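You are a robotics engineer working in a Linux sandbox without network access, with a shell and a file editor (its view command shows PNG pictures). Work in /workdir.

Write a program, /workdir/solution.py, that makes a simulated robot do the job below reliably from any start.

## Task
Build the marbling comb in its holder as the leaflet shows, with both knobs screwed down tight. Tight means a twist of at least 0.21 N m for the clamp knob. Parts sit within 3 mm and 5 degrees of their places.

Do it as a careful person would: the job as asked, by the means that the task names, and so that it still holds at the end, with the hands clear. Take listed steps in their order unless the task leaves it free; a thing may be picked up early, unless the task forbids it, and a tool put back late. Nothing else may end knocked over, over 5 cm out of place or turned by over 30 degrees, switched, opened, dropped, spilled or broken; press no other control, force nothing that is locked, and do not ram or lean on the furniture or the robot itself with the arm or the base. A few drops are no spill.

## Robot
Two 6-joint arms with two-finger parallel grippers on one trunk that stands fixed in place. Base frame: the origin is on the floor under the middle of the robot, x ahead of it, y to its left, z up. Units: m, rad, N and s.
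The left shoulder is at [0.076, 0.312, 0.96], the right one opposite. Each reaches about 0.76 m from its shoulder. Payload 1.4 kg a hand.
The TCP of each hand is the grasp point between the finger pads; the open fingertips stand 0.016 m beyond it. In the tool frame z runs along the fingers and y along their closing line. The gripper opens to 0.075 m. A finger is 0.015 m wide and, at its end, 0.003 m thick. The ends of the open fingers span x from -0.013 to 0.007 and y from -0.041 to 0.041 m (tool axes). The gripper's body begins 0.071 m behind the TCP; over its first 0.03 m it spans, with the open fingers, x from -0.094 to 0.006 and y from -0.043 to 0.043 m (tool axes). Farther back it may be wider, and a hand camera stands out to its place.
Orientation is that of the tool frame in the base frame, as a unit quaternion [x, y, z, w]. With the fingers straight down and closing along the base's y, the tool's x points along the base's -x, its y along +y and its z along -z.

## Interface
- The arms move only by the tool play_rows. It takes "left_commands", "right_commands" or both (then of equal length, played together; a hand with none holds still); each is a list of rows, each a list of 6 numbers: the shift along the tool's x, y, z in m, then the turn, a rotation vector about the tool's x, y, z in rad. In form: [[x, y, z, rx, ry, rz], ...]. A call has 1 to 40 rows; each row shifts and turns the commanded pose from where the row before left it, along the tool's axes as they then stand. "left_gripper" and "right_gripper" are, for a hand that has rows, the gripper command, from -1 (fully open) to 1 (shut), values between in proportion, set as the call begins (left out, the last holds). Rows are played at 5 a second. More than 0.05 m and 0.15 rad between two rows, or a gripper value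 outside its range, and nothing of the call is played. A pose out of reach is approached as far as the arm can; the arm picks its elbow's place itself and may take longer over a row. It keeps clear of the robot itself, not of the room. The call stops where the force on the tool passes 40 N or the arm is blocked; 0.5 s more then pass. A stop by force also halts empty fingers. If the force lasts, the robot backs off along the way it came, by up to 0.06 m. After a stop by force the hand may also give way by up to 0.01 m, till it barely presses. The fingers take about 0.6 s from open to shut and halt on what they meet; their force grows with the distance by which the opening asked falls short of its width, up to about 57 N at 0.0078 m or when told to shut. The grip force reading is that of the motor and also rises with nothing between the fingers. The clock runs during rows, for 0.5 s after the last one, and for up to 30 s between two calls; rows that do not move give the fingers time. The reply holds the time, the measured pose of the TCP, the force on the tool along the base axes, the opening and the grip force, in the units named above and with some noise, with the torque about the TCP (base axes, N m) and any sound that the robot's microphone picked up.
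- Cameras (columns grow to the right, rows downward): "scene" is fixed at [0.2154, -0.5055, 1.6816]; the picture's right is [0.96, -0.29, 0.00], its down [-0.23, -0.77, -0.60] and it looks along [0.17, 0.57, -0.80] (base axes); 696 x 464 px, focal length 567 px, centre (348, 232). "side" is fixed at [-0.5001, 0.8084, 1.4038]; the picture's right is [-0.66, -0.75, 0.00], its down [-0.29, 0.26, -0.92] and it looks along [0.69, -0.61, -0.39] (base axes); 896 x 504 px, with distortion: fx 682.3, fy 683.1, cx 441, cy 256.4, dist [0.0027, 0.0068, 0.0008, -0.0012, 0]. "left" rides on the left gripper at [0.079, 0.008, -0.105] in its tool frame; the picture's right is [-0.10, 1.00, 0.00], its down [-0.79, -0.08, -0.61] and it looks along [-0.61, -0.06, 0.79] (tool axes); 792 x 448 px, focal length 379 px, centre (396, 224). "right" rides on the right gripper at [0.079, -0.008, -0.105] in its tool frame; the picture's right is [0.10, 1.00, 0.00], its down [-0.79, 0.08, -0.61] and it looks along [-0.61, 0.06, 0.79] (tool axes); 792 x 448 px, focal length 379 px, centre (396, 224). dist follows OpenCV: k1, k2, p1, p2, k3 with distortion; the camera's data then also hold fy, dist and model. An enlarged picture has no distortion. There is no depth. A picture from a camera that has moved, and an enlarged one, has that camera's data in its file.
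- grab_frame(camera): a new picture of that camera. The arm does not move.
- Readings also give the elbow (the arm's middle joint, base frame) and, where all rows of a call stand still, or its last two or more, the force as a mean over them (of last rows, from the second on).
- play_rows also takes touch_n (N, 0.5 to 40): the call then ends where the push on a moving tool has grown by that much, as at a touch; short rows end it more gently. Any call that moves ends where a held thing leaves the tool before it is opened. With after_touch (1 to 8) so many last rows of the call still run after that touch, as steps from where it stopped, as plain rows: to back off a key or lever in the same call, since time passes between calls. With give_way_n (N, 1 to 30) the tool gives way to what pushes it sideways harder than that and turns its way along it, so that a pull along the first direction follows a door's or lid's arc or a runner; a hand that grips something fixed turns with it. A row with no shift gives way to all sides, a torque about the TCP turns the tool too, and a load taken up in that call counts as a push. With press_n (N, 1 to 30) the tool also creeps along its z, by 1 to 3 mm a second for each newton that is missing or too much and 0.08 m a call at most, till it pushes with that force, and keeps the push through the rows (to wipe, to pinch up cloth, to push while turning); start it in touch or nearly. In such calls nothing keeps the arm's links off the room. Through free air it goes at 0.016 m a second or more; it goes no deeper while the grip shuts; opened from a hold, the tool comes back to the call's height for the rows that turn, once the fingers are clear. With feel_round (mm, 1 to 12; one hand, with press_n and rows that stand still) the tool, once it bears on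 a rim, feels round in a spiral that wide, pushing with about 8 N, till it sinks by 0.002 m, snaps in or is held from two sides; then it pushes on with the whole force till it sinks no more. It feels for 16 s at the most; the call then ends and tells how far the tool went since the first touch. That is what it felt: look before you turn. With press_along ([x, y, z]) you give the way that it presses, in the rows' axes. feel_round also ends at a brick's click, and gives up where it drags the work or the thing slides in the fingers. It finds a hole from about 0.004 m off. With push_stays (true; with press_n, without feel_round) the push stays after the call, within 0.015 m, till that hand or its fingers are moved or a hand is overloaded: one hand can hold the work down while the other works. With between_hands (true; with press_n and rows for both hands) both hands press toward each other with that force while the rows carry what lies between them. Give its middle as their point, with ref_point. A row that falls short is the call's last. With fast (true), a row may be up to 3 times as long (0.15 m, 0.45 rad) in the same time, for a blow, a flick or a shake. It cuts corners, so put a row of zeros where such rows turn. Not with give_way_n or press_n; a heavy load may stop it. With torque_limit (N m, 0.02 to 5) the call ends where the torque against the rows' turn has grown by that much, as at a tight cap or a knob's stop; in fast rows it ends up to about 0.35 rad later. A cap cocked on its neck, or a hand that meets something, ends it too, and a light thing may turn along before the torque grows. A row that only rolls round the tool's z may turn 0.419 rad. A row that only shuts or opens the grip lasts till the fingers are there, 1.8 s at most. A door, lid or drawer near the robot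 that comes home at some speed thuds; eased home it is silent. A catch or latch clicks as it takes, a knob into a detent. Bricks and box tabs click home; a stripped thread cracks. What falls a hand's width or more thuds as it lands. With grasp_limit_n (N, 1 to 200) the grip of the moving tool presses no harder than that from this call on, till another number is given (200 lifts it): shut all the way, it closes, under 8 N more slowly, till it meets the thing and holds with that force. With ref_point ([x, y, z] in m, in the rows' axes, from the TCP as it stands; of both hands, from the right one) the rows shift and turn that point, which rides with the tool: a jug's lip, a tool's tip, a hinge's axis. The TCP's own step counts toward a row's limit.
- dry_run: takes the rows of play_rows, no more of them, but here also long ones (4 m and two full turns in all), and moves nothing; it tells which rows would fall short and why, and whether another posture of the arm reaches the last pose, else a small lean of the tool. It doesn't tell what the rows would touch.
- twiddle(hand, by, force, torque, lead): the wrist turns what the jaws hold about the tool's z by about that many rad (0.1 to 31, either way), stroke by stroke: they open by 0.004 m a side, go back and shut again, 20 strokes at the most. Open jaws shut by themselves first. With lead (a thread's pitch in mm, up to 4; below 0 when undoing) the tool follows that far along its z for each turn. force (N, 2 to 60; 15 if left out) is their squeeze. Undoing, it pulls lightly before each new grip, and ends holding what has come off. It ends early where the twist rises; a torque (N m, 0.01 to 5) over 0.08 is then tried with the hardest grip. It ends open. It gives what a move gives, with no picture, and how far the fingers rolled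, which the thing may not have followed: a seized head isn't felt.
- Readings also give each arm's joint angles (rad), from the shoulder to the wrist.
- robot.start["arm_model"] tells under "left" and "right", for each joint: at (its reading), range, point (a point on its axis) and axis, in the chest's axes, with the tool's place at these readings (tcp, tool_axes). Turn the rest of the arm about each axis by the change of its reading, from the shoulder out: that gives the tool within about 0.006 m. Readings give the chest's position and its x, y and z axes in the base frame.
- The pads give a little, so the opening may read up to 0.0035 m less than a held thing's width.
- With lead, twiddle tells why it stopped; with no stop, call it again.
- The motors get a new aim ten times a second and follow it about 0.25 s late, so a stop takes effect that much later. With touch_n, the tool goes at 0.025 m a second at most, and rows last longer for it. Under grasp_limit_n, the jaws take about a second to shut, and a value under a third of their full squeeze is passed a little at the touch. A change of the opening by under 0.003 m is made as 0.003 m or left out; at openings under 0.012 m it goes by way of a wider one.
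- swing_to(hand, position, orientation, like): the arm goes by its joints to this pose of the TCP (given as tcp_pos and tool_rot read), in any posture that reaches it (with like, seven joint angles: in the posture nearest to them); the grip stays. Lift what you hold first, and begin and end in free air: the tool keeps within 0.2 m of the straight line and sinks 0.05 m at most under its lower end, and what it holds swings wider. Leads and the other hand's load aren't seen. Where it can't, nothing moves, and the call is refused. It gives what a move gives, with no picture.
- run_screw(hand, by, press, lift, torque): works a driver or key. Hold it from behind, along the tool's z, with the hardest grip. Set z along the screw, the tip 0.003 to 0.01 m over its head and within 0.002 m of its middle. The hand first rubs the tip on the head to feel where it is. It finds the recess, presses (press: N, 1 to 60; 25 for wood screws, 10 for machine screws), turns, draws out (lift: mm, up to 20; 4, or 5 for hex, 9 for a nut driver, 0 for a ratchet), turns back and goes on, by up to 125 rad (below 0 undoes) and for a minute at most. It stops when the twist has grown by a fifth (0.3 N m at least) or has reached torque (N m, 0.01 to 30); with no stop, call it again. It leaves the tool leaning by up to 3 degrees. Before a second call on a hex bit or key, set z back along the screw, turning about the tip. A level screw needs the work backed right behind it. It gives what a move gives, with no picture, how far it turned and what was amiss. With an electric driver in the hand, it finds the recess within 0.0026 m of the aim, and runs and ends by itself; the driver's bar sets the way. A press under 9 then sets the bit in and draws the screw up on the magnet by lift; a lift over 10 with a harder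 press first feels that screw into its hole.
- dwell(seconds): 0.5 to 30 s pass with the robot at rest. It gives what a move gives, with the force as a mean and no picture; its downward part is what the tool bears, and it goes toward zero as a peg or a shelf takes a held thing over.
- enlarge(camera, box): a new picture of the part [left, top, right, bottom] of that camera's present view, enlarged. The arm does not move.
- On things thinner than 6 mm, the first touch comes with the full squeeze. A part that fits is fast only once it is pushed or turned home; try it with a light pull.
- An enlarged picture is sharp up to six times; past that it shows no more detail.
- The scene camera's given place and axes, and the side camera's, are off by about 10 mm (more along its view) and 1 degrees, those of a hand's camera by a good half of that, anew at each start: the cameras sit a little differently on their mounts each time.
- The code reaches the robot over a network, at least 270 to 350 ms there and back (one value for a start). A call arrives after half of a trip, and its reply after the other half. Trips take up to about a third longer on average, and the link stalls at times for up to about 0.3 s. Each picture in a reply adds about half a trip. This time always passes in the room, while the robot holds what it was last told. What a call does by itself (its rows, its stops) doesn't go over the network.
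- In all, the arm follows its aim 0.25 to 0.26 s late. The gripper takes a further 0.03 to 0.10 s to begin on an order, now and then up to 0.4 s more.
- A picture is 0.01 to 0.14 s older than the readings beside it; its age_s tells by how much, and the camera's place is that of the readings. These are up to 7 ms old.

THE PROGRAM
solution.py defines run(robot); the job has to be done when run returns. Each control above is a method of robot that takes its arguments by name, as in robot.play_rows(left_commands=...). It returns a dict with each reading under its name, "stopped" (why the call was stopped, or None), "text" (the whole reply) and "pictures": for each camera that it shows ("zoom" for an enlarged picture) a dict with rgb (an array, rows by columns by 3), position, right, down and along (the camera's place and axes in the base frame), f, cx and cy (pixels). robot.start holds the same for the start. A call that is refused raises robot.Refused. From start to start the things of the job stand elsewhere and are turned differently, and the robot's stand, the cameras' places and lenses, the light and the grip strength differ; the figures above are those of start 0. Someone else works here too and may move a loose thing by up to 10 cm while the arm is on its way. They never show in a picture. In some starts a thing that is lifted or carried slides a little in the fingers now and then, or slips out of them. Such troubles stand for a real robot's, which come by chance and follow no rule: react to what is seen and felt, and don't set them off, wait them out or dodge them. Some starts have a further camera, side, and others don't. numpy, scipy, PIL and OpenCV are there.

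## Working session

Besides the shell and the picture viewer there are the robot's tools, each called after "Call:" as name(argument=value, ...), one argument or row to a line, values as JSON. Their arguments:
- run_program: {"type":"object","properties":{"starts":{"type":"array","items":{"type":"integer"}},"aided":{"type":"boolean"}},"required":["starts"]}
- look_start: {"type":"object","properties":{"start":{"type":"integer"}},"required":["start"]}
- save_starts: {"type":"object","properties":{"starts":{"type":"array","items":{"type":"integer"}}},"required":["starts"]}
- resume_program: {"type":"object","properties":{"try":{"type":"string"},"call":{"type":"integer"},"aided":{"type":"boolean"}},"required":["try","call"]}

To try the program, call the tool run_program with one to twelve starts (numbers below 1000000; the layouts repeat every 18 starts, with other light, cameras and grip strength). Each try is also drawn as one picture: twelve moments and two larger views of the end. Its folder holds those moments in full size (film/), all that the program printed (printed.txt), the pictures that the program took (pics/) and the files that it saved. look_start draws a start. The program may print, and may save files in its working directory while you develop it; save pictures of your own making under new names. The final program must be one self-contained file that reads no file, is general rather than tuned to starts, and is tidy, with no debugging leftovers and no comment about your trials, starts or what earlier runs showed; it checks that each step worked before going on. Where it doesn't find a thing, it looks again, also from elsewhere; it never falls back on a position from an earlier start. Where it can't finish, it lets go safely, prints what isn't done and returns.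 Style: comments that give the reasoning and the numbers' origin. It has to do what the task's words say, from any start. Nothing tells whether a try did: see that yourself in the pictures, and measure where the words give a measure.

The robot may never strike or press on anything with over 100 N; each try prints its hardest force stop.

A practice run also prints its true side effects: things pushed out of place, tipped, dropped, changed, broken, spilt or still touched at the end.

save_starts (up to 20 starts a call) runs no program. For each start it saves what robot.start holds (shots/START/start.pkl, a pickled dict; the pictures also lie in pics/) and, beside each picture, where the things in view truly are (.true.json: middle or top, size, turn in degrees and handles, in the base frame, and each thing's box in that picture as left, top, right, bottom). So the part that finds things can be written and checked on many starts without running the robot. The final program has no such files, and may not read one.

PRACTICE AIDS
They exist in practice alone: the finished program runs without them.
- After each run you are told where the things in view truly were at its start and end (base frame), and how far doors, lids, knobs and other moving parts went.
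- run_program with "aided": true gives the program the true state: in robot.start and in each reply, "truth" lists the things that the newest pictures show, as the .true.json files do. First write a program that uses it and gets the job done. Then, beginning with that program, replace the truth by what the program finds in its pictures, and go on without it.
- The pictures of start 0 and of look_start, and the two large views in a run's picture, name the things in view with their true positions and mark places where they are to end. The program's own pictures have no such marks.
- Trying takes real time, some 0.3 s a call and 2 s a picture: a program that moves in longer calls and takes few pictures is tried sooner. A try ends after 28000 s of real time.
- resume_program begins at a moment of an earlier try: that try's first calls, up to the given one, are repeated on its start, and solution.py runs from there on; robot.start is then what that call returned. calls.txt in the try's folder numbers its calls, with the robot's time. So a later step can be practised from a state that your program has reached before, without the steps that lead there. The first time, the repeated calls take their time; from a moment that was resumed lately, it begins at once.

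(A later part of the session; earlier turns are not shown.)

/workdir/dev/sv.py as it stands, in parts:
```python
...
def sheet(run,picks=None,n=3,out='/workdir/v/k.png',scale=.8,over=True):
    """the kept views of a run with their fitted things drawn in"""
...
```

```bash
cd /workdir; cat dev/sv.py | sed -n '1,200p' | grep -n -A14 "^def sheet\|^def kept\|^def replay\|^def state"; cat src/20_vision.py
```

```text
65:def replay(run):
66-    """all hand views of a run, as recorded (pose by the calibration of that moment)"""
67-    recs=pickle.load(open(run+'/views.pkl','rb')); fs=[f for f in sorted(glob.glob(run+'/pics/*.png'),key=lambda f:int(f.split('/')[-1].split('_')[0])) if not f.split('/')[-1].startswith('000') and 'scene' not in f and 'side' not in f]
68-    assert len(fs)>=len(recs),(len(fs),len(recs))
69-    class L:
70-        def __len__(s): return len(recs)
71-        def __getitem__(s,i):
72-            r=recs[i]; v=View(load_pic(fs[i]),Pose(r['p'],r['R']),r['white']); v.side,v.angles,v.opening=r['side'],r['angles'],r['opening']
73-            v.mount=Pose(*r['mount']) if 'mount' in r else nominal_mount(v.side)
74-            v.covered=finger_cover(v,v.mount,v.opening); return v
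75-    return L()
76-class _R: start=load_start(0)
77-def bench(layout):
78-    """a Bench as after the survey of that layout, and its views"""
79-    path=sorted(glob.glob(f'/workdir/runs/01[1-3]_start{layout+18}/survey.pkl'))[-1]; H,V=zooms(path); d=pickle.load(open(path,'rb'))
--
90:def sheet(run,picks=None,n=3,out='/workdir/v/k.png',scale=.8,over=True):
91-    """the kept views of a run with their fitted things drawn in"""
92-    if not run.startswith('/'): run=glob.glob(f'/workdir/runs/{run.replace("_","_start")}')[0]
93-    K=pickle.load(open(run+'/kept.pkl','rb')); L=replay(run); ims=[]
94-    K=K if picks is None else K[picks] if isinstance(picks,slice) else [k for k in K if k[0] in picks]
95-    for i,ts in K:
96-        v=L[i]; T=[Thing(SHAPES[a],Pose(p,R)) for a,p,R in ts if a in SHAPES]
97-        im=dots(v,T if over else [],scale*792/v.size[0])[::-1,::-1].copy(); cv2.putText(im,str(i),(5,20),0,.7,(255,0,255),2); ims.append(im)
98-    montage(ims,n,out); return [k[0] for k in K]
99:def kept(run,i):
100-    run=glob.glob(f'/workdir/runs/{run.replace("_","_start")}')[0]; K=pickle.load(open(run+'/kept.pkl','rb'))
101-    return replay(run)[i],[Thing(SHAPES[a],Pose(p,R)) for j,ts in K if j==i for a,p,R in ts]
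102-class _Rob:
103-    Refused=RuntimeError; calls=0
104-    def __init__(s): s.start=load_start(0)
105-    def dwell(s,**k): return dict(load_start(0))
106:def state(run,name):
107-    """the Builder at a checkpoint of a run (arms read as in start 0), and all its views"""
108-    r=glob.glob(f'/workdir/runs/{run.replace("_","_start")}')[0]; b=restore(Builder,_Rob(),pickle.load(open(f'{r}/state_{name}.pkl','rb')))
109-    for a in b.arms.values(): a.read=a.aim
110-    return b,replay(r)

# ---------------------------------------------------------------- pictures

class View:
    """A picture with the pose of its camera (x to the right, y down, z along the view).

    Its layers hold 255 times their values as whole numbers, as a survey's twenty views would else fill the memory.
    """

    def __init__(self, picture, pose=None, white=None):
        self.rgb, self.f = cv2.GaussianBlur(picture["rgb"].astype(np.uint16) * 255, (0, 0), 0.7), picture["f"]
        self.centre = np.array([picture["cx"], picture["cy"]]) - 0.5
        self.size = np.array(self.rgb.shape[1::-1])
        axes = np.column_stack([picture["right"], picture["down"], picture["along"]])
        self.pose = pose or Pose(picture["position"], turn(turn_vector(axes)))
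        self.covered = np.zeros(self.rgb.shape[:2], bool)
        self.white = self.find_white(picture["rgb"]) if white is None else white
        self.layers = {}

    @staticmethod
    def find_white(rgb):
        """The colour of the bright, neutral surfaces: it takes out exposure and colour cast."""
        pixels = rgb[:len(rgb) * 6 // 10:4, ::4].reshape(-1, 3) + 4.0
        neutral = np.abs(np.diff(np.log(pixels))).max(1) < 0.2
        neutral &= pixels[:, 1] > 0.5 * np.percentile(pixels[:, 1], 80)
        return np.median(pixels[neutral] if neutral.any() else pixels, 0)

    def project(self, points, poses=Pose()):
        """The pixels at which points show; those of a thing, for each of its poses."""
        local = self.pose.inv @ poses @ points
        return local[..., :2] * (self.f / np.maximum(local[..., 2:], MM)) + self.centre

    def ray(self, pixels):  # DEV
        flat = (np.asarray(pixels, float) - self.centre) / self.f  # DEV
        return np.concatenate([flat, np.ones_like(flat[..., :1])], -1) @ self.pose.R.T  # DEV
    def on_level(self, pixels, height):  # DEV
        ray = self.ray(pixels)  # DEV
        return self.pose.p + ray * (height - self.pose.p[2]) / np.minimum(ray[..., 2:], -1e-3)  # DEV
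    def shows(self, pixels, margin=2):
        """Whether pixels lie in the picture and are not behind the fingers."""
        (width, height), columns, rows = self.size, (pixels[..., 0] + 0.5).astype(int), (pixels[..., 1] + 0.5).astype(int)
        inside = (np.minimum(columns, rows) >= margin) & (columns < width - margin) & (rows < height - margin)
        return inside & ~self.covered.take((rows * width + columns) * inside)

    def layer(self, name):
        """The smoothed picture ("rgb"), the way its "edges" run, or its match with a named colour."""
        if name != "rgb" and name not in self.layers:
            rgb = self.rgb / np.float32(255)
            if name == "edges":  # doubled angles, so that blurring keeps lines and cancels speckle
                dx, dy = (cv2.Sobel(np.sqrt(rgb), -1, *order) for order in ((1, 0), (0, 1)))
                xx, yy, xy = (sum(cv2.split(v)) for v in (dx * dx, dy * dy, dx * dy))
                ways = cv2.merge([v / (xx + yy + 6) for v in (xx - yy, 2 * xy)])
                self.layers[name] = (2 * 255 * cv2.GaussianBlur(ways, (0, 0), 2.5)).astype(np.int16)
            else:
                red, green, blue = (np.log((v + 4) / float(white)) for v, white in zip(cv2.split(rgb), self.white))
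                miss = sum(((v - tint) / spread) ** 2 for v, tint, spread in zip((red - green, green - blue, green), *COLOURS[name]))
                self.layers[name] = (255 * np.exp(-np.minimum(miss, 8) ** 2 / 8)).astype(np.uint8)
        return self.layers.get(name, self.rgb)

    def sample(self, name, pixels):
        if name.startswith("not "):
            return 1 - self.sample(name[4:], pixels)
        columns, rows = (np.atleast_2d(pixels[..., k]).astype(np.float32, order="C") for k in (0, 1))
        values = cv2.remap(self.layer(name), columns, rows, cv2.INTER_LINEAR, borderMode=cv2.BORDER_REPLICATE)
        return values.reshape(pixels.shape[:-1] + values.shape[2:]) / np.float32(255)

    def brightness(self, pixels):
        return np.log(self.sample("rgb", pixels)[..., 1] + 4)


def outline(view, thing, others=()):
    """Points and tangents, in the thing's frame, of those of its edges that the view shows."""
    eye = thing.pose.inv @ view.pose.p
    points, tangents = map(np.concatenate, zip(*[edge for solid in thing.shape.solids for edge in solid.edges(eye)]))
    placed = thing.pose @ points
    seen = view.shows(view.project(placed), 3) & ~thing.hides(view.pose.p, placed, -0.3 * MM)
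    for other in others:
        seen[seen] = ~other.hides(view.pose.p, placed[seen])
    return points[seen], tangents[seen]


def find_edges(view, points, tangents, reach):
    """Across each outline point: its normal, and the place and strength of up to three steps in colour."""
    pixels = view.project(points)
    along = unit(view.project(points + 1e-4 * tangents) - pixels)
    normals = np.c_[-along[:, 1], along[:, 0]]
    steps = np.arange(-reach - 1.5, reach + 1.6, 0.5)
    scan = pixels[:, None] + steps[:, None] * normals[:, None]
    colours = sum(view.sample("rgb", scan + k * along[:, None]) for k in (-1, 0, 1)) / 3
    slope = norm(colours[:, 2:] - colours[:, :-2])
    before, here, after = slope[:, :-2], slope[:, 1:-1], slope[:, 2:]
    peak = (here >= before) & (here > after) & (here > np.maximum(2.5, 0.2 * slope.max(1, keepdims=True)))
    places = steps[2:-2] + 0.25 * (before - after) / np.minimum(before - 2 * here + after, -1e-6)
    best = np.argsort(-(peak * np.sqrt(here) * np.exp(-0.5 * (places / reach) ** 2)), 1)[:, :3]
    places, strengths = (np.take_along_axis(v, best, 1) for v in (places, here * peak))
    return normals, (pixels * normals).sum(1)[:, None] + places, strengths


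Fit = collections.namedtuple("Fit", "pose share count score information")


def as_root(spread):
    return np.diag(spread) if np.ndim(spread) == 1 else spread


def track(views, thing, spread, reaches=(6, 4, 2.5), others=(), pivot=None, start=None):
    """Pulls a thing's outline onto the edges in the views, beginning at `start` or at its own pose.

    `spread` is how far its own pose may be off (shift and turn round `pivot`, base axes; six standard
    deviations or a root of their covariance), and `reaches` how many pixels to search in each round.
    The fit tells what share and count of the outline's points then lie on an edge.
    """
    slack = max(1.0, views[0].f / 950)  # in a much enlarged picture, the models' own errors exceed a pixel
    root = as_root(spread)
    pose, stiffness = start or thing.pose, np.linalg.inv(root @ root.T)
    pivot = np.zeros(3) if pivot is None else thing.pose.inv @ pivot
    for reach in reaches:
        scans = []
        for view in views:
            points, tangents = outline(view, thing.at(pose), others)
            if len(points):
                scans.append((view, points) + find_edges(view, pose @ points, tangents @ pose.R.T, reach * slack))
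        for step in range(1, 6):
            width, centre = slack * max(0.9, reach * 0.55 ** step), pose @ pivot
            drift = np.r_[centre - thing.pose @ pivot, pose.minus(thing.pose)[3:]]
            information, pull, misses = stiffness.copy(), -stiffness @ drift, [[np.inf]]
            for view, points, normals, places, strengths in scans:
                placed = pose @ points
                local = view.pose.inv @ placed
                gaps = places - (view.project(placed) * normals).sum(1)[:, None]
                weights = np.minimum(strengths / 12, 1) / (1 + (gaps / width) ** 2) ** 2
                pick = np.arange(len(gaps)), weights.argmax(1)
                across = np.c_[normals, -(normals * local[:, :2]).sum(1) / local[:, 2]] * view.f / local[:, 2:]
                across = across @ view.pose.R.T
                J = np.c_[across, np.cross(placed - centre, across)]
                weighted = J.T * weights[pick] / width ** 2
                information += weighted @ J
                pull += weighted @ gaps[pick]
                misses.append(np.where(strengths[pick] > 0, np.abs(gaps[pick]) / slack, np.inf))
            change = np.linalg.solve(information, pull)
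            pose = pose.turned(change[3:], centre) + change[:3]
    misses = np.concatenate(misses)
    score = np.mean(1 / (1 + misses ** 2)) - 0.003 * drift @ stiffness @ drift
    return Fit(pose, np.mean(misses < 1.2), np.sum(misses < 1.2), score, information)


def polish(views, thing, spread, others, pivot, start, tries=10):
    """Tracks, then tries again from shaken poses: the few edges that tell a thing's range are easily mistaken."""
    root = as_root(spread)
    best = track(views, thing, root, (6, 4, 2.5), others, pivot, start)
    for _ in range(tries):
        shake = np.linalg.inv(best.information / 12 ** 2 + np.linalg.inv(root @ root.T))
        change = np.linalg.cholesky(shake) @ RANDOM.normal(size=6)
        start = best.pose.turned(change[3:], best.pose @ (thing.pose.inv @ pivot)) + change[:3]
        best = max(best, track(views, thing, root, (4, 2.5), others, pivot, start), key=lambda fit: fit.score)
    return best


def colour_match(view, poses, patches, unseen=0.3):
    """For a stack of poses of a thing: how well its patches show their colours."""
    total = 0
    for colour, points in patches:
        pixels = view.project(points, poses)
        total = total + np.where(view.shows(pixels), view.sample(colour, pixels), unseen).mean(-1)
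    return total / len(patches)


def locate(views, thing, spread, others=(), pivot=None, by_colour=True, tries=10):
    """Finds a thing that may be too far off for tracking: by its colours, then by the run of its edges."""
    root, pivot, patches = as_root(spread), thing.pose.p if pivot is None else pivot, by_colour and thing.shape.patches

    def poses(x):
        change = x @ root.T
        return thing.pose.turned(change[..., 3:], pivot) + change[..., :3]

    def colours(stack):
        return np.mean([colour_match(view, stack, patches) for view in views], 0) if patches else 0

    start = anneal(lambda x: colours(poses(x)), [3] * 6, rounds=3)[0] if patches else np.zeros(6)
    probes = []
    for view in views:
        points, tangents = outline(view, thing.at(poses(start)), others)
        if len(points) > 10:
            pixels = view.project(poses(start) @ points)
            along = unit(view.project(poses(start) @ (points + 1e-4 * tangents)) - pixels)
            share = np.minimum(norm(np.diff(pixels, axis=0, append=pixels[-1:])), 6) ** 2
            pick = RANDOM.choice(len(points), 160 // len(views), p=share / share.sum())
            x, y = along[pick].T
            probes.append((view, points[pick], np.c_[y * y - x * x, -2 * x * y]))

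    def score(x):
        stack = poses(start + x)
        total = colours(stack) - 0.003 * norm(start + x) ** 2
        for view, points, ways in probes:
            pixels = view.project(points, stack)
            agreement = np.einsum("...i,...i", view.sample("edges", pixels), ways)
            total += (agreement.clip(0) * view.shows(pixels)).mean(-1) / len(probes)
        return total

    change, _ = anneal(score, [1.5 if patches else 3] * 6, 1500, 8)
    return polish(views, thing, 1.5 * root, others, pivot, poses(start + change), tries)


class Scan:
    """Level maps of where a colour shows in all views at once: a thing stands out only at its own height."""

    STEP, CORNER, CELLS = 2 * MM, np.array([0.05, -0.8]), (500, 800)

    def __init__(self, views, screens):
        self.views, self.maps, self.masks = views, {}, []
        for view in views:
            mask = np.where(view.covered, 0, 255).astype(np.uint8)
            for points in screens:
                ahead = points[(view.pose.inv @ points)[:, 2] > 0.02]
                if len(ahead):
                    cv2.fillConvexPoly(mask, cv2.convexHull(view.project(ahead).round().astype(np.int32)), 0)
            self.masks.append(mask)
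            view.layers.clear()

    def map(self, colour, height):
        key = colour, round(height / (4 * MM))
        if key not in self.maps:
            total, weight = np.zeros((2,) + self.CELLS, np.float32)
            rows, columns = np.indices(self.CELLS, np.float32, sparse=True)
            for view, mask in zip(self.views, self.masks):
                lens = np.array([[view.f, 0, view.centre[0]], [0, view.f, view.centre[1]], [0, 0, 1]])
                corner = np.r_[self.CORNER, key[1] * 4 * MM] - view.pose.p
                H = lens @ view.pose.R.T @ np.column_stack([(0, self.STEP, 0), (self.STEP, 0, 0), corner])
                seen, match = (cv2.warpPerspective(image, H, self.CELLS[::-1], flags=cv2.WARP_INVERSE_MAP | cv2.INTER_LINEAR)
                               for image in (mask, view.layer(colour)))
                depth = float(H[2, 0]) * columns + (float(H[2, 1]) * rows + float(H[2, 2]))
                seen = seen * (depth > 0.05) * (0.3 / 255 / np.maximum(depth, 0.2))  # a view from 0.3 m counts as one
                total += seen * match
                weight += seen
            self.maps[key] = (total / (weight + 0.4)).astype(np.uint8).ravel()
        return self.maps[key]

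    def match(self, colour, points, cells):
        """How well a colour shows at points that are shifted to each of the cells."""
        if colour.startswith("not "):
            return 1 - self.match(colour[4:], points, cells)
        shifts = (points[:, :2] / self.STEP).round().astype(int) @ [self.CELLS[1], 1]
        return sum(self.map(colour, z)[cells + shift] / 255 for shift, z in zip(shifts, points[:, 2])) / len(points)

    def search(self, shape, rests, least, taken=()):
        """Yields (score, thing), best first, for a shape in any of the resting poses shifted over the table."""
        inner, found = np.zeros(self.CELLS, bool), []
        inner[100:-100, 100:-100] = True
        if len(shape.skin) > 500:  # large things can do with a coarser grid
            inner[::2] = inner[:, ::2] = False
        for k, rest in enumerate(rests):
            cells, score = np.flatnonzero(inner.ravel() & (self.map(shape.patches[0][0], rest.p[2]) > 0.3 * 255)), 1
            for colour, points in shape.patches:
                score = score * self.match(colour, rest @ points, cells)
                cells, score = cells[score > least], score[score > least]
            found.append(np.c_[score, np.transpose(np.divmod(cells, self.CELLS[1])), np.full(len(cells), k)])
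        found = np.vstack(found)
        found = found[np.argsort(-found[:, 0])[:20000]]
        kinds = Pose([rest.p for rest in rests], [rest.R for rest in rests])[found[:, 3].astype(int)]
        poses = Pose(np.c_[self.CORNER + self.STEP * found[:, 1:3], kinds.p[:, 2]], kinds.R)
        cores = poses @ shape.patches[0][1][::len(shape.patches[0][1]) // 20 + 1]
        free = np.ones(len(found), bool)
        while True:
            for thing in taken:  # no two things share their colour's patch
                free[free] = (thing.distance(cores[free]) < 6 * MM).mean(-1) < 0.15
            if not free.any():
                return
            taken = [Thing(shape, poses[free.argmax()])]
            yield found[free.argmax(), 0], taken[0]
```

```bash
cd /workdir/dev; python -c "
from sv import *
sheet('021_70',[22,48,53,66,77,110],3,scale=0.62)"
```

```text
(no output)
```

View /workdir/v/k.png

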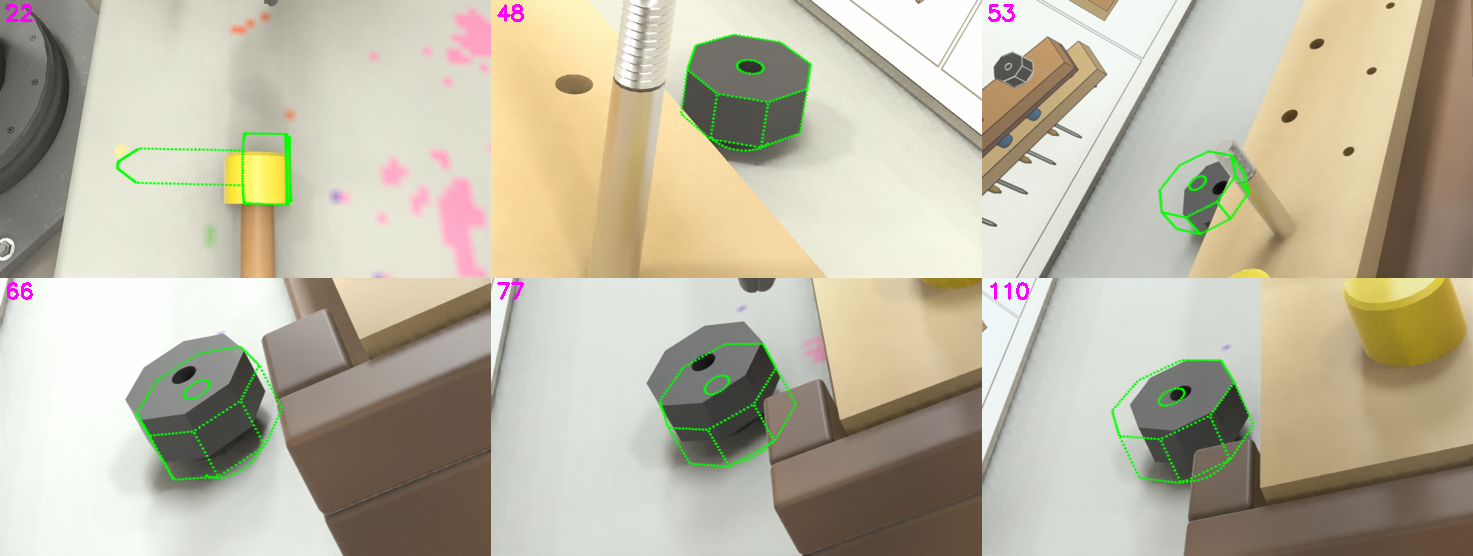

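```bash
cd /workdir; cat > dev/ev.sh <<'EOF'
#!/bin/bash
# ev.sh RUN START [from] [to]: events with the number of the last view
sed -n "/${3:-CHECKPOINT survey}/,/${4:-^END}/p" /workdir/runs/$1_start$2/log.txt | grep -E "^(STEP|TROUBLE|GIVEN|inspect|took|STROKE|raked|hover|view |ROOM|END|PLAN|seated|strip|${X:-zzz})" | grep -v "took knob 31" | sed -E 's/persist:[0-9]+\///' | tr -s ' ' | cut -c1-${W:-125} | awk '/^view /{v=$2; next} {print v": "$0}'
EOF
chmod +x dev/ev.sh; for s in 65 67; do echo == $s; dev/ev.sh 021 $s "CHECKPOINT survey" "^face"; done
```

```text
== 65
: STEP 13 guide peg 73.3 30
20: inspect guide peg 0.93 250 0.69 [ 0.1 -2.5 0.6 0.2 -0.2 0. ] at [ 40.1 -323.3 8.1]
20: PLAN guide peg right 0.41 [-8.0348 -0. 9.5756] [ -0. -140. -0.] None
21: hover 0.95 296 [-0.7 0.9 0.6] [-0.5 2.1 1. ]
21: TROUBLE something is in the way of the right hand insert:2030/fetch_for:1949/fetch:1911/take:1678/descend:1643
22: seated guide peg 0.23 54 0.02 [ 0.7 -0.1 2.9 -1.6 -0.4 -0. ]
32: strip cork strip [np.float64(0.61), np.float64(0.47), np.float64(0.47), np.float64(0.41)]
32: strip clamp bar [np.float64(0.41), np.float64(0.4), np.float64(0.38), np.float64(0.37)]
33: inspect guide peg 0.91 233 0.89 [ 0.5 -0. 0.9 -2.1 1.4 -5.7] at [ 40.6 -321.3 8.2]
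33: PLAN guide peg right 0.64 [ 8.4449 -0. 9.216 ] [ 0. 138. 0.] [ 0.5088 -0.4303 0.7565]
34: hover 0.86 207 [-0.5 -2.3 0.6] [-2. 1.7 2.5]
34: took guide peg 16.0 14.8
35: inspect guide peg 0.93 264 0.71 [-2. 1.2 0.5 -0.6 0.4 0.4] at [ -75. -358.7 8. ]
35: PLAN guide peg right 0.81 [-9.216 -0. 8.4449] [ -0. -132. -0.] None
36: hover 0.92 285 [ 1.3 -1.5 0.7] [ 0.1 -2.1 2.2]
36: took guide peg 16.0 14.8
41: seated guide peg 0.89 164 0.28 [ 0.8 -0.2 -0.4 -0.2 -0.1 0. ]
41: STEP 14 guide peg 254.3 53
42: inspect guide peg 0.93 264 0.61 [ 0.7 -3.7 1. -1.2 -1.2 0.9] at [-262.2 200.2 8.5]
42: PLAN guide peg left 0.84 [-9.0631 -0. 4.2262] [ -0. -115. -0.] None
43: hover 0.96 274 [-0.6 -0.3 0.8] [-0.5 -0.9 -0.5]
43: took guide peg 16.0 15.2
48: seated guide peg 0.88 148 0.25 [ 0.3 0.2 -0. 0.1 0. 0. ]
48: STEP 15 cork strip 298.3 58
49: inspect knob 0.94 217 0.94 [ 3.1 -2.5 1.6 0.2 -0.3 -3.4] at [ 93.6 -194.2 12.2]
49: PLAN knob right 0.2 [-6.1284 -0. 5.1423] [ -0. -130. -0.] None
50: hover 0.91 236 [-0. 0.5 -0.1] [ 0.1 -0.8 -0.7]
50: took knob 29.6 30.7
51: inspect knob 0.93 214 0.93 [ 5.2 -0.3 0.7 0.6 -0.6 -4.3] at [ 87.6 -52.2 12.6]
52: inspect clamp bar 0.93 412 0.71 [ 1.5 -1.8 -2.2 -1.7 -12.9 -0.1] at [-229.4 -5.1 21.7]
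52: PLAN clamp bar right 0.52 [-0. 60. 19.3] [ 127. -127. -0.] None
53: hover 0.9 53 [ 2.3 -0.4 0.8] [ 0.8 3.2 -0.2]
54: hover 0.85 58 [ 0.9 -1.2 0.3] [-1.2 1.3 0.1]
54: took clamp bar 18.0 17.8
54: STROKE right 0.084 [ 92. -24. 7.] [-20. -97. 0.] 70 0.035
54: raked [ 1.9 -1.1 -0.6]
55: inspect knob 0.96 71 0.44 [-22.6 -51.6 -1.2 -0.1 0. 13.8] at [ 54.2 -145.4 11.4]
55: STROKE right 0.019 [ 66. -104. 11.] [ 0. -79. 0.] 71 0.035
55: raked [ 3.1 -0.6 -1.7]
56: inspect knob 0.14 21 0.61 [ -6.3 -6.6 -0.1 -0.1 0. 147.8] at [ 47.3 -176.9 11.3]
56: TROUBLE a knob is not where it was bring_knobs_near:2162/fetch:1906/rake:1888/inspect:1628
66: strip cork strip [np.float64(0.5), np.float64(0.43), np.float64(0.45), np.float64(0.44)]
66: strip clamp bar [np.float64(0.25), np.float64(0.25), np.float64(0.25), np.float64(0.24)]
67: inspect knob 0.13 33 0.76 [10. -1.7 2.6 0. -0.2 -0.5] at [278.4 178.7 39.4]
67: TROUBLE a knob is not where it was bring_knobs_near:2162/fetch:1902/inspect:1628
77: strip cork strip [np.float64(0.49), np.float64(0.44), np.float64(0.45), np.float64(0.43)]
77: strip clamp bar [np.float64(0.27), np.float64(0.27), np.float64(0.27), np.float64(0.26)]
78: inspect knob 0.22 54 0.64 [-1.3 -4.4 2.2 0.1 -0. 9.7] at [ 32.4 -218.8 39.6]
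78: TROUBLE a knob is not where it was bring_knobs_near:2162/fetch:1900/inspect:1628
88: strip cork strip [np.float64(0.54), np.float64(0.43), np.float64(0.48), np.float64(0.41)]
88: strip clamp bar [np.float64(0.22), np.float64(0.2), np.float64(0.21), np.float64(0.2)]
89: inspect knob 0.88 182 0.99 [ 4.9 2.1 -1. 0.2 0.5 -0.7] at [ 55.6 -185.9 12.1]
90: inspect clamp bar 0.44 153 0.77 [ -2.1 -6.9 -3.5 -6.5 -26.2 1.5] at [-116.2 -386.5 21.1]
90: TROUBLE a clamp bar is not where it was bring_knobs_near:2162/fetch:1906/rake:1873/fetch:1902/inspect:1628
100: strip cork strip [np.float64(0.59), np.float64(0.43), np.float64(0.45), np.float64(0.47)]
100: strip clamp bar [np.float64(0.29), np.float64(0.32), np.float64(0.25), np.float64(0.26)]
101: inspect knob 0.89 216 0.92 [ 4.7 0.3 -1.2 0.9 -0.8 -0.9] at [ 56.5 -187.9 11.7]
102: inspect clamp bar 0.15 46 0.46 [ -3.9 -13. -0.9 0.4 1.5 -1.4] at [-133.3 -405.8 11.7]
102: TROUBLE a clamp bar is not where it was bring_knobs_near:2162/fetch:1906/rake:1873/fetch:1902/inspect:1628
112: strip cork strip [np.float64(0.52), np.float64(0.47), np.float64(0.51), np.float64(0.46)]
112: strip clamp bar [np.float64(0.3), np.float64(0.44), np.float64(0.31), np.float64(0.33)]
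113: inspect knob 0.07 17 0.49 [-1.2 -0.8 -0. 0. 0.5 26.2] at [222.9 175.2 38. ]
113: TROUBLE a knob is not where it was bring_knobs_near:2162/fetch:1902/inspect:1628
114: inspect cork strip 0.99 295 0.95 [ 5. -6.4 1.4 0.2 0.9 0.3] at [-115. -1.3 16.8]
114: PLAN cork strip right 0.83 [ -0. -40. 6.8] [ 127. -127. -0.] None
115: hover 0.97 34 [ 0.7 -0. -0.2] [-0.4 -0.3 1.1]
115: took cork strip 44.0 43.3
== 67
: STEP 13 guide peg 72.2 35
20: inspect guide peg 0.96 262 0.47 [-2. -1. -0. -3. 7. -0.9] at [-251.4 -306.1 7.9]
20: PLAN guide peg right 0.81 [-9.216 -0. 8.4449] [ -0. -132. -0.] None
21: hover 0.98 306 [0.4 0.4 0.2] [ 0.8 1.4 -1.2]
21: took guide peg 16.0 14.7
26: seated guide peg 0.91 190 0.18 [ 0.5 -0. -0.3 -0. -0.2 -0. ]
26: STEP 14 guide peg 144.6 41
27: inspect guide peg 0.97 249 0.71 [-1.1 0.8 0.3 0.5 1.3 3. ] at [ 56.6 313.1 6.4]
27: PLAN guide peg left 0.5 [ 8.4449 -0. 9.216 ] [ 0. 138. 0.] [0.5409 0.3812 0.7553]
28: hover 0.94 225 [0.2 0.2 0.2] [ 0.2 -0.6 -1.9]
28: took guide peg 16.0 15.0
29: inspect guide peg 0.95 271 0.5 [-3.7 -1.2 -0.7 1.5 0.4 3.2] at [-91.7 448.8 6.8]
29: PLAN guide peg left 0.8 [-10.2394 -0. 7.1697] [ -0. -125. -0.] None
30: hover 0.98 334 [0.6 0.7 0.3] [-0.6 1.4 -0.2]
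30: took guide peg 16.0 14.7
34: seated guide peg 0.92 171 0.2 [ 0.2 0.3 -0. -0.1 -0.1 -0. ]
34: STEP 15 cork strip 220.3 52
35: inspect knob 0.94 220 0.88 [ 2. -3. 1.8 -0.8 -0.6 22.3] at [ 23.5 -357.3 12.7]
35: PLAN knob right 0.81 [-3.6864 -0. 3.378 ] [ -0. -132. -0.] None
36: hover 0.91 213 [-0.1 0.4 0.2] [-1. -0.5 -1.2]
36: took knob 29.6 29.0
37: inspect knob 0.98 166 0.93 [ 1.1 -0.7 1.2 0.1 -0.1 3.2] at [ 70.6 -36.7 12.2]
38: inspect clamp bar 0.91 370 0.9 [-0.8 0.4 0.5 -0.2 -0.6 0. ] at [-181.1 -3.9 23.3]
38: PLAN clamp bar right 0.47 [ 0. 40.2976 19.5885] [ 122. -122. -11.] None
39: hover 0.71 50 [-0.6 0.1 1.1] [-1.2 -1.1 -2.1]
39: took clamp bar 18.0 17.8
39: STROKE right 0.073 [ 61. -75. 13.] [20. 88. 0.] 58 0.035
39: raked [-0.8 -0.9 -1.3]
40: inspect knob 0.86 212 0.99 [24.5 26.7 -0. 0. 0.3 -1.2] at [103.4 29.1 12.2]
40: STROKE right 0.063 [ 83. -27. 12.] [ 26. 114. 0.] 64 0.035
40: raked [-0.2 -0.9 0. ]
41: inspect knob 0.88 199 0.97 [ 24.7 31.4 2.9 0.6 0.5 -176.9] at [136.7 101.7 15.1]
42: inspect knob 0.91 220 0.98 [-2.5 0.8 -3. -0.4 0.5 0.1] at [134.2 102.4 12.1]
42: TROUBLE a knob is out of reach bring_knobs_near:2162/fetch:1909
52: strip cork strip [np.float64(0.64), np.float64(0.53), np.float64(0.54), np.float64(0.5)]
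52: strip clamp bar [np.float64(0.67), np.float64(0.5), np.float64(0.42), np.float64(0.33)]
53: inspect knob 0.94 234 0.95 [11.9 5.9 -0.7 0.7 -0.9 -8.6] at [134.6 102.4 12.7]
54: inspect clamp bar 0.96 372 0.73 [ 0.8 -0.6 -0.1 0.2 0.2 0. ] at [-178.4 -5.3 22.4]
54: PLAN clamp bar right 0.1 [-0. -0. 19.3] [ 127. -127. -0.] [ 0.3867 -0.1224 0.7694]
55: hover 0.89 76 [-1.6 0.1 2.1] [-0.4 -3.8 0.5]
56: hover 0.81 52 [-0.5 0. 0.3] [0.5 0.6 1.4]
56: took clamp bar 18.0 17.8
57: inspect clamp bar 0.87 339 0.83 [ 1. 1. -1.2 -0.2 -0.7 0.2] at [-240.7 -47. 10.8]
57: PLAN clamp bar right 0.1 [-0. 59.7024 19.5885] [-122. 122. -11.] None
58: hover 0.67 47 [-1.2 0.2 0.6] [ 1. -1. 0.2]
58: took clamp bar 18.0 17.8
58: STROKE right 0.014 [116. 36. 9.] [16. 55. 0.] 57 0.035
58: raked [ 0.4 0.6 -1.7]
59: inspect knob 0.89 217 0.93 [ 6.6 1.8 0.7 -0.4 0.2 129.7] at [143.5 112.5 13.4]
60: inspect knob 0.93 212 0.95 [-2.4 2.4 -1.5 -0.3 0.3 0.5] at [141. 115. 11.9]
60: TROUBLE a knob is out of reach bring_knobs_near:2162/fetch:1909
70: strip cork strip [np.float64(0.58), np.float64(0.48), np.float64(0.46), np.float64(0.51)]
70: strip clamp bar [np.float64(0.57), np.float64(0.46), np.float64(0.42), np.float64(0.4)]
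71: inspect knob 0.92 188 0.97 [ 5.2 0.6 0.6 0. 0.8 -9.7] at [140.8 114.9 11.5]
72: inspect clamp bar 0.87 352 0.98 [ 1. -0.1 0.2 0.1 0.3 -0.2] at [-183.8 -53.5 22.9]
72: TROUBLE a clamp bar is out of reach bring_knobs_near:2162/fetch:1906/rake:1873/fetch:1909
82: strip cork strip [np.float64(0.62), np.float64(0.52), np.float64(0.5), np.float64(0.51)]
82: strip clamp bar [np.float64(0.66), np.float64(0.45), np.float64(0.44), np.float64(0.45)]
83: inspect knob 0.9 231 0.92 [ 7.8 -1.6 0.9 -0.7 -0.7 -9.3] at [140.3 113.9 11.6]
84: inspect clamp bar 0.87 334 0.96 [-0. -1.1 1.2 -0.1 0.3 -0.1] at [-184. -53.9 22.7]
84: TROUBLE a clamp bar is out of reach bring_knobs_near:2162/fetch:1906/rake:1873/fetch:1909
94: strip cork strip [np.float64(0.65), np.float64(0.5), np.float64(0.44), np.float64(0.52)]
94: strip clamp bar [np.float64(0.66), np.float64(0.47), np.float64(0.42), np.float64(0.34)]
95: inspect knob 0.28 62 0.15 [ 3.9 4. -0.3 -0.1 -0.2 -19.9] at [128.6 92.8 10.9]
95: TROUBLE a knob is not where it was bring_knobs_near:2162/fetch:1902/inspect:1628
105: strip cork strip [np.float64(0.66), np.float64(0.49), np.float64(0.49), np.float64(0.5)]
105: strip clamp bar [np.float64(0.58), np.float64(0.45), np.float64(0.36), np.float64(0.41)]
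106: inspect knob 0.93 237 0.97 [11.7 -6. -1.1 -0.4 -0.2 -4.8] at [140.6 114.3 11.8]
107: inspect clamp bar 0.87 355 0.98 [-0.2 -3.7 1.3 0.1 -0.4 -0.1] at [-184. -53.6 22.6]
107: TROUBLE a clamp bar is out of reach bring_knobs_near:2162/fetch:1906/rake:1873/fetch:1909
108: inspect cork strip 0.98 260 0.88 [ 1.5 0.1 1.5 0.4 -0.2 0.1] at [-105.1 -13.2 15.6]
108: PLAN cork strip right 0.74 [ -0. -119.7024 7.0885] [122. 122. 11.] None
109: hover 0.99 92 [-1.4 2.2 -1.2] [-3.6 1.2 -1.6]
109: TROUBLE something is in the way of the right hand lay:2140/fetch_strip:2130/fetch:1911/take:1678/descend:1643
110: seated cork strip 0.49 135 0 [ 0.8 1.2 10.6 0.3 0.5 0.4]
120: strip cork strip [np.float64(0.63), np.float64(0.51), np.float64(0.51), np.float64(0.47)]
120: strip clamp bar [np.float64(0.65), np.float64(0.42), np.float64(0.41), np.float64(0.37)]
121: inspect cork strip 0.99 306 0.95 [ 1.7 -0.3 1.3 -0. -0.2 -0.3] at [-104.6 -12.9 15.2]
121: PLAN cork strip right 0.7 [ -0. -119.7024 7.0885] [122. 122. 11.] None
122: hover 0.97 72 [-1.3 0.6 -0.9] [-0.7 0.2 -1.5]
122: TROUBLE something is in the way of the right hand lay:2140/fetch_strip:2130/fetch:1911/take:1678/descend:1643
123: seated cork strip 0.63 152 0 [ -3.9 0.8 -10.5 0.5 0.7 0.7]
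133: strip cork strip [np.float64(0.65), np.float64(0.54), np.float64(0.48), np.float64(0.51)]
133: strip clamp bar [np.float64(0.64), np.float64(0.41), np.float64(0.31), np.float64(0.38)]
134: inspect cork strip 0.99 306 0.93 [ 0.4 0.2 0.4 0.3 -0.1 0.1] at [-105.3 -12.9 14.9]
134: PLAN cork strip right 0.69 [ -0. -120. 6.8] [-127. -127. 0.] None
135: hover 0.96 93 [-0.9 1. -0.7] [-1.6 -0.2 -2.2]
135: took cork strip 44.0 43.7
```

```bash
cd /workdir; awk '/^view 56$/{f=1} f{print} /^view 57$/{exit}' runs/021_start65/log.txt | cut -c1-170 | tr -s ' ' | head -30; cd dev; python -c "
from sv import *
sheet('021_65',[52,56,67,78,90,102],3,scale=0.62)"
```

```text
view 56
inspect knob 0.14 21 0.61 [ -6.3 -6.6 -0.1 -0.1 0. 147.8] at [ 47.3 -176.9 11.3]
TROUBLE a knob is not where it was persist:2317/bring_knobs_near:2162/fetch:1906/rake:1888/inspect:1628
play right 443.8 5 [ 0.6288 -0.2995 0.958 ] [ 3.5 -0.8 -1.8] [-0.5 -0.5 0.1] [-1.5 -0.1 -2.4] [0.07 0.03 0. ] 0.0178 50.8 
play right 448.0 14 [0.3939 0.0089 0.8049] [-1.9 -2.1 2.7] [-0.1 0.3 -0. ] [-0.5 -1. -1. ] [-0.02 0.03 0.05] 0.0178 51.0 
settle [1.9 2.2 0. ] [ 0.1 -0.3 0. ]
play right 449.6 3 [0.3914 0.0047 0.8033] [-1.2 -0.1 4.3] [ 0.1 0.2 -0. ] [ 1.38 2. -0.8 ] [-0.02 0.01 0. ] 0.0178 50.9 
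settle [-0.7 -2.1 -1.6] [-0.3 0.1 0. ]
play right 451.0 3 [0.3935 0.0074 0.8063] [-2.6 -0.8 2.9] [-0.1 0.7 -0. ] [-1.03 -0.51 -2.02] [ 0.07 -0.06 0.02] 0.0178 50.5 
settle [1.5 0.7 1.4] [ 0.2 -0.4 0. ]
play right 453.1 4 [0.3906 0.0026 0.7877] [-1. 3.4 0.3] [ 0.8 0.4 -0.1] [-1.05 -0.5 1.36] [-0.25 0.04 0.02] 0.0178 50.9 
settle [-1.5 -4.3 4.6] [-0.8 0.2 0.1]
play right 454.7 3 [0.3904 0.0039 0.7852] [ 0.7 6.3 -2. ] [ 1.6 -0. -0.4] [-1.59 -2.07 2.03] [-0.06 0.08 0.01] 0.0178 51.1 
settle [-1.8 -3. 2.1] [-0.9 0.5 0.2]
play right 456.2 3 [0.39 0.0048 0.7847] [ 2.8 8.2 -3.5] [ 2.5 -0.4 -0.6] [-1.41 -1.86 5.49] [0.05 0.11 0. ] 0.0178 50.8 
settle [-2.2 -2.1 1.5] [-0.8 0.4 0.2]
play right 457.7 3 [0.3909 0.0041 0.7845] [ 4. 10.8 -4.8] [ 2.9 -0.8 -0.6] [-0.22 0.21 7. ] [-0.21 0.28 0. ] 0.0178 50.6 
settle [-1.2 -2.7 1.4] [-0.5 0.3 0. ]
play right 459.4 3 [0.3916 0.0039 0.7856] [ 3.3 11. -5.9] [ 3. -0.7 -0.6] [-0.79 -0.83 0. ] [ 0. 0.01 -0.01] 0.0278 0.1 
play right 460.8 3 [0.3968 0.0157 0.8083] [-1.9 -0.5 1.3] [ 3.1 -0.8 -0.6] [-0.2 -0.4 -1.2] [-0.02 -0.05 0. ] 0.0278 0.1 
play right 463.9 9 [ 0.4847 -0.2845 0.9325] [-8.9 -6.5 -8.4] [ 2.5 -0.3 -0.6] [ 1.3 -0.9 -0.7] [-0.01 -0.03 0.04] 0.017 51.2 
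look right [-0.03 -0.25 0.04] [-0.07 -0.05 -0.12]
view 57
```

View /workdir/v/k.png

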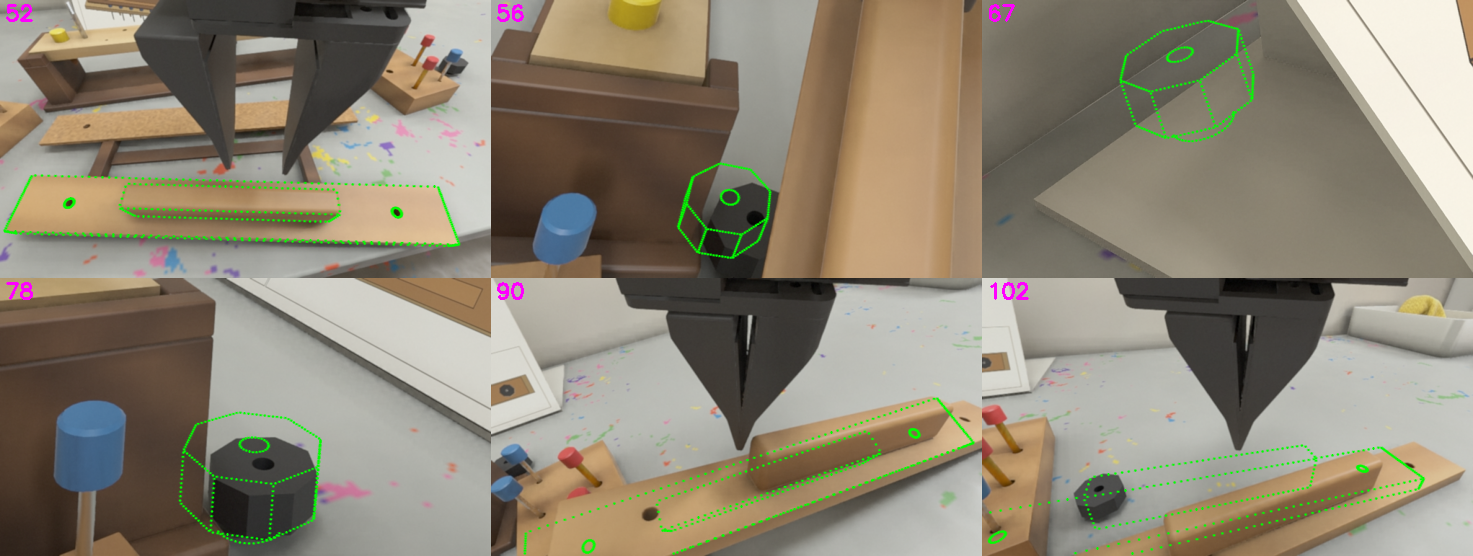

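```bash
cd /workdir; for s in 58 65 67 56; do echo == $s; grep -B14 "TROUBLE something is in the way" runs/021_start$s/log.txt | grep -E "^(play|settle|hover|TROUBLE|--|STOP|PLAN)" | cut -c1-175 | tr -s ' ' | head -26; done
```

```text
== 58
play left 143.1 16 [0.3622 0.0197 0.801 ] [-1.1 1.3 -0.7] [0.3 0.2 0.1] [-1.5 1.7 -0.25] [ 0.01 -0.03 0.01] 0.026 0.0 
PLAN guide peg left 0.84 [-9.0631 -0. 4.2262] [ -0. -115. -0.] None
play left 146.1 4 [0.3293 0.037 0.7834] [ 0.2 -1.1 1.3] [-0.2 -0.4 0.2] [ 1.98 -1.59 -0.28] [-0.02 0.03 0.02] 0.026 0.0 
hover 0.94 266 [ 0. -0. 0.6] [0.6 0.2 1.6]
settle [-0.5 0.9 0. ] [ 0.2 0.4 -0.2]
play left 149.0 4 [0.3303 0.0351 0.7665] [-0.3 -0.2 -3.6] [-0. 0.1 0.1] [-1.69 2.17 4.17] [-0.26 -0.38 -0.01] 0.026 0.1 
settle [ 0.9 -0.8 6.3] [-0.2 -0.5 0.1]
play left 150.5 3 [0.3311 0.0367 0.7652] [-2. -1. -8.6] [-0.3 0.6 -0.1] [-1.79 0.67 13.47] [-0.88 -1.2 -0.08] 0.026 0.1 
settle [1.8 0.9 5. ] [ 0.3 -0.6 0.2]
TROUBLE something is in the way of the left hand persist:2317/insert:2030/fetch_for:1949/fetch:1911/take:1678/descend:1643
--
play left 212.4 16 [0.3323 0.012 0.8119] [-1.7 0.6 -1.8] [ 0.4 0.1 -0.2] [-1.45 0.86 -0.1 ] [-0.03 0.02 -0.06] 0.026 0.0 
PLAN guide peg left 0.82 [-9.2388 -0. 3.8268] [ -0. -112. -0.] None
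play left 215.1 3 [0.3311 0.0362 0.7859] [-1. 0.7 -1.4] [ 0.4 -0. 0.3] [-1.48 1.54 0.01] [-0.02 0.04 0. ] 0.026 0.0 
hover 0.91 258 [-0.7 0.2 0.7] [-1.2 0.8 -1.3]
settle [ 1.5 -0.8 0. ] [-0.5 0. -0.3]
play left 218.1 4 [0.3284 0.0372 0.765 ] [ 0.1 0.5 -4.5] [0.4 0.1 0.2] [-0.72 0.19 4.92] [-0.25 -0.38 -0.01] 0.026 0.0 
settle [-0.9 0.2 4.8] [ 0.1 -0.2 0.1]
play left 219.6 3 [0.329 0.0389 0.7648] [ 0.4 -1.4 -8.9] [-0.5 0. -0. ] [-3.39 1.62 12.57] [-0.72 -0.98 -0.09] 0.026 0.0 
settle [-0.3 2. 4.6] [0.9 0.1 0.2]
TROUBLE something is in the way of the left hand persist:2317/insert:2030/fetch_for:1949/fetch:1911/take:1678/descend:1643
== 65
PLAN guide peg right 0.41 [-8.0348 -0. 9.5756] [ -0. -140. -0.] None
play right 108.3 26 [ 0.6215 -0.3914 0.781 ] [-1.3 0.3 0.6] [ 0.1 0.1 -0.2] [-0.25 0.14 0.39] [0.03 0.02 0.02] 0.0259 0.1 
hover 0.95 296 [-0.7 0.9 0.6] [-0.5 2.1 1. ]
settle [ 1.9 -1. 0. ] [-0.1 -0.1 0.1]
play right 110.7 3 [ 0.6191 -0.3906 0.7788] [-0.8 0.4 2.8] [-0.1 -0.1 -0.3] [ 2.52 -1.33 -0.76] [0. 0.01 0.04] 0.0259 0.2 
settle [-0.4 -0.2 -2.4] [0.2 0.2 0.2]
play right 112.8 4 [ 0.6204 -0.3891 0.7643] [-1.6 -0.8 -2.1] [-0.1 0. -0.2] [-1.45 0.25 2.96] [-0.17 0.08 -0.08] 0.0259 0.1 
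settle [0.9 1.2 7.1] [ 0. -0.1 -0.1]
play right 114.2 3 [ 0.6202 -0.3901 0.7637] [-2.4 -1. -8.6] [-0.8 0. 0. ] [-6.18 2.13 10.88] [-1.03 0.44 -0.46] 0.0255 0.0 
settle [0.8 0.2 6.6] [ 0.7 -0. -0.2]
TROUBLE something is in the way of the right hand persist:2317/insert:2030/fetch_for:1949/fetch:1911/take:1678/descend:1643
== 67
PLAN cork strip right 0.74 [ -0. -119.7024 7.0885] [122. 122. 11.] None
play right 830.6 14 [ 0.5098 -0.2093 0.7854] [0.8 1.6 0.3] [ 0.3 -0.1 -0.2] [-1.76 -0.36 0.15] [0.01 0.03 0.03] 0.0542 0.1 
hover 0.99 92 [-1.4 2.2 -1.2] [-3.6 1.2 -1.6]
settle [ 0.7 -4. 0. ] [-0.3 0.1 0.1]
play right 832.9 3 [ 0.5091 -0.2049 0.7842] [0.7 1.1 1.5] [ 0.2 -0.2 0.1] [ 0.89 -0.68 -0.2 ] [-0.02 0.03 -0.01] 0.0542 0.1 
settle [-0.1 0.6 -1.2] [ 0.2 0.1 -0.2]
play right 835.0 4 [ 0.5088 -0.2063 0.7663] [ 1.3 1.8 -3.3] [ 0.7 -0.2 0.3] [ 0.24 -0.01 6.27] [-0.56 0.2 -0.07] 0.0542 0.2 
settle [-0.5 -0.8 6.8] [-0.5 -0. -0.2]
play right 836.5 3 [ 0.5075 -0.2075 0.7639] [ 2.9 3.8 -7.8] [ 1. -0.9 0.5] [-1.3 0.45 17.23] [-1.61 0.66 -0.05] 0.0542 0.1 
settle [-1.9 -2.1 4.4] [-0.3 0.8 -0.2]
TROUBLE something is in the way of the right hand persist:2317/lay:2140/fetch_strip:2130/fetch:1911/take:1678/descend:1643
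--
play right 895.6 15 [ 0.49 -0.0634 0.8157] [ 2.5 -0.7 -2.6] [-0.2 0.1 -0.1] [-1.77 -0.82 -0.03] [-0.01 0.01 0.03] 0.0542 0.1 
PLAN cork strip right 0.7 [ -0. -119.7024 7.0885] [122. 122. 11.] None
play right 901.0 14 [ 0.5096 -0.2075 0.7861] [ 1. 0.2 -0.6] [0.2 0.2 0.2] [-0.65 -0.16 0.31] [-0.03 0.02 0.03] 0.0542 0.1 
hover 0.97 72 [-1.3 0.6 -0.9] [-0.7 0.2 -1.5]
settle [ 0.2 -1. 0. ] [-0.2 -0.2 -0.1]
play right 904.1 4 [ 0.5093 -0.2084 0.7662] [ 1.2 2. -5.1] [ 0.4 -0.2 0.2] [-1.21 0.61 8.37] [-0.75 0.31 -0.02] 0.0542 0.5 
settle [-0.1 -1.7 6.5] [-0.2 0.4 -0.1]
play right 905.5 3 [ 0.5088 -0.2082 0.764 ] [ 1.6 3.4 -9.4] [ 0.9 -0.8 0.3] [-1.36 1.34 18.66] [-1.71 0.7 -0.03] 0.0542 0.4 
settle [-0.6 -1.5 4.4] [-0.5 0.6 -0.1]
TROUBLE something is in the way of the right hand persist:2317/lay:2140/fetch_strip:2130/fetch:1911/take:1678/descend:1643
== 56
play right 568.0 13 [ 0.4078 -0.1576 0.7985] [ 1.2 -0.1 -0.3] [ 0. 0. -0.3] [-0.81 -0.12 0.77] [-0.01 0.01 0.03] 0.0545 0.1 
PLAN cork strip left 0.02 [ -0. 145.2384 12.2772] [-104. -104. 38.] None
play right 576.4 11 [ 0.2799 -0.4301 0.9782] [0.1 0.1 1.9] [ 0.2 -0.2 0.3] [-0.3 0.7 -0.8] [-0.02 -0.01 -0.01] 0.0545 0.0 
play left 580.6 17 [ 0.4109 -0.036 0.7864] [-1.1 -1.7 -0.9] [-0.2 0.2 -0.3] [-0.86 0.33 0.01] [-0.01 -0.03 -0.01] 0.0539 0.1 
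hover 0.44 124 [-0.8 0.2 1.6] [ 1.2 1.9 -0.8]
settle [1. 1.6 0. ] [ 0.2 -0.2 0.3]
play left 583.7 4 [ 0.408 -0.0402 0.7698] [ 0.6 1. -8.2] [ 1. -1. -0.5] [-0.37 1.58 6.83] [ 0. 0.16 -0.02] 0.0539 1.0 
TROUBLE something is in the way of the left hand persist:2317/lay:2140/fetch_strip:2130/fetch:1911/take:1678/descend:1643
```

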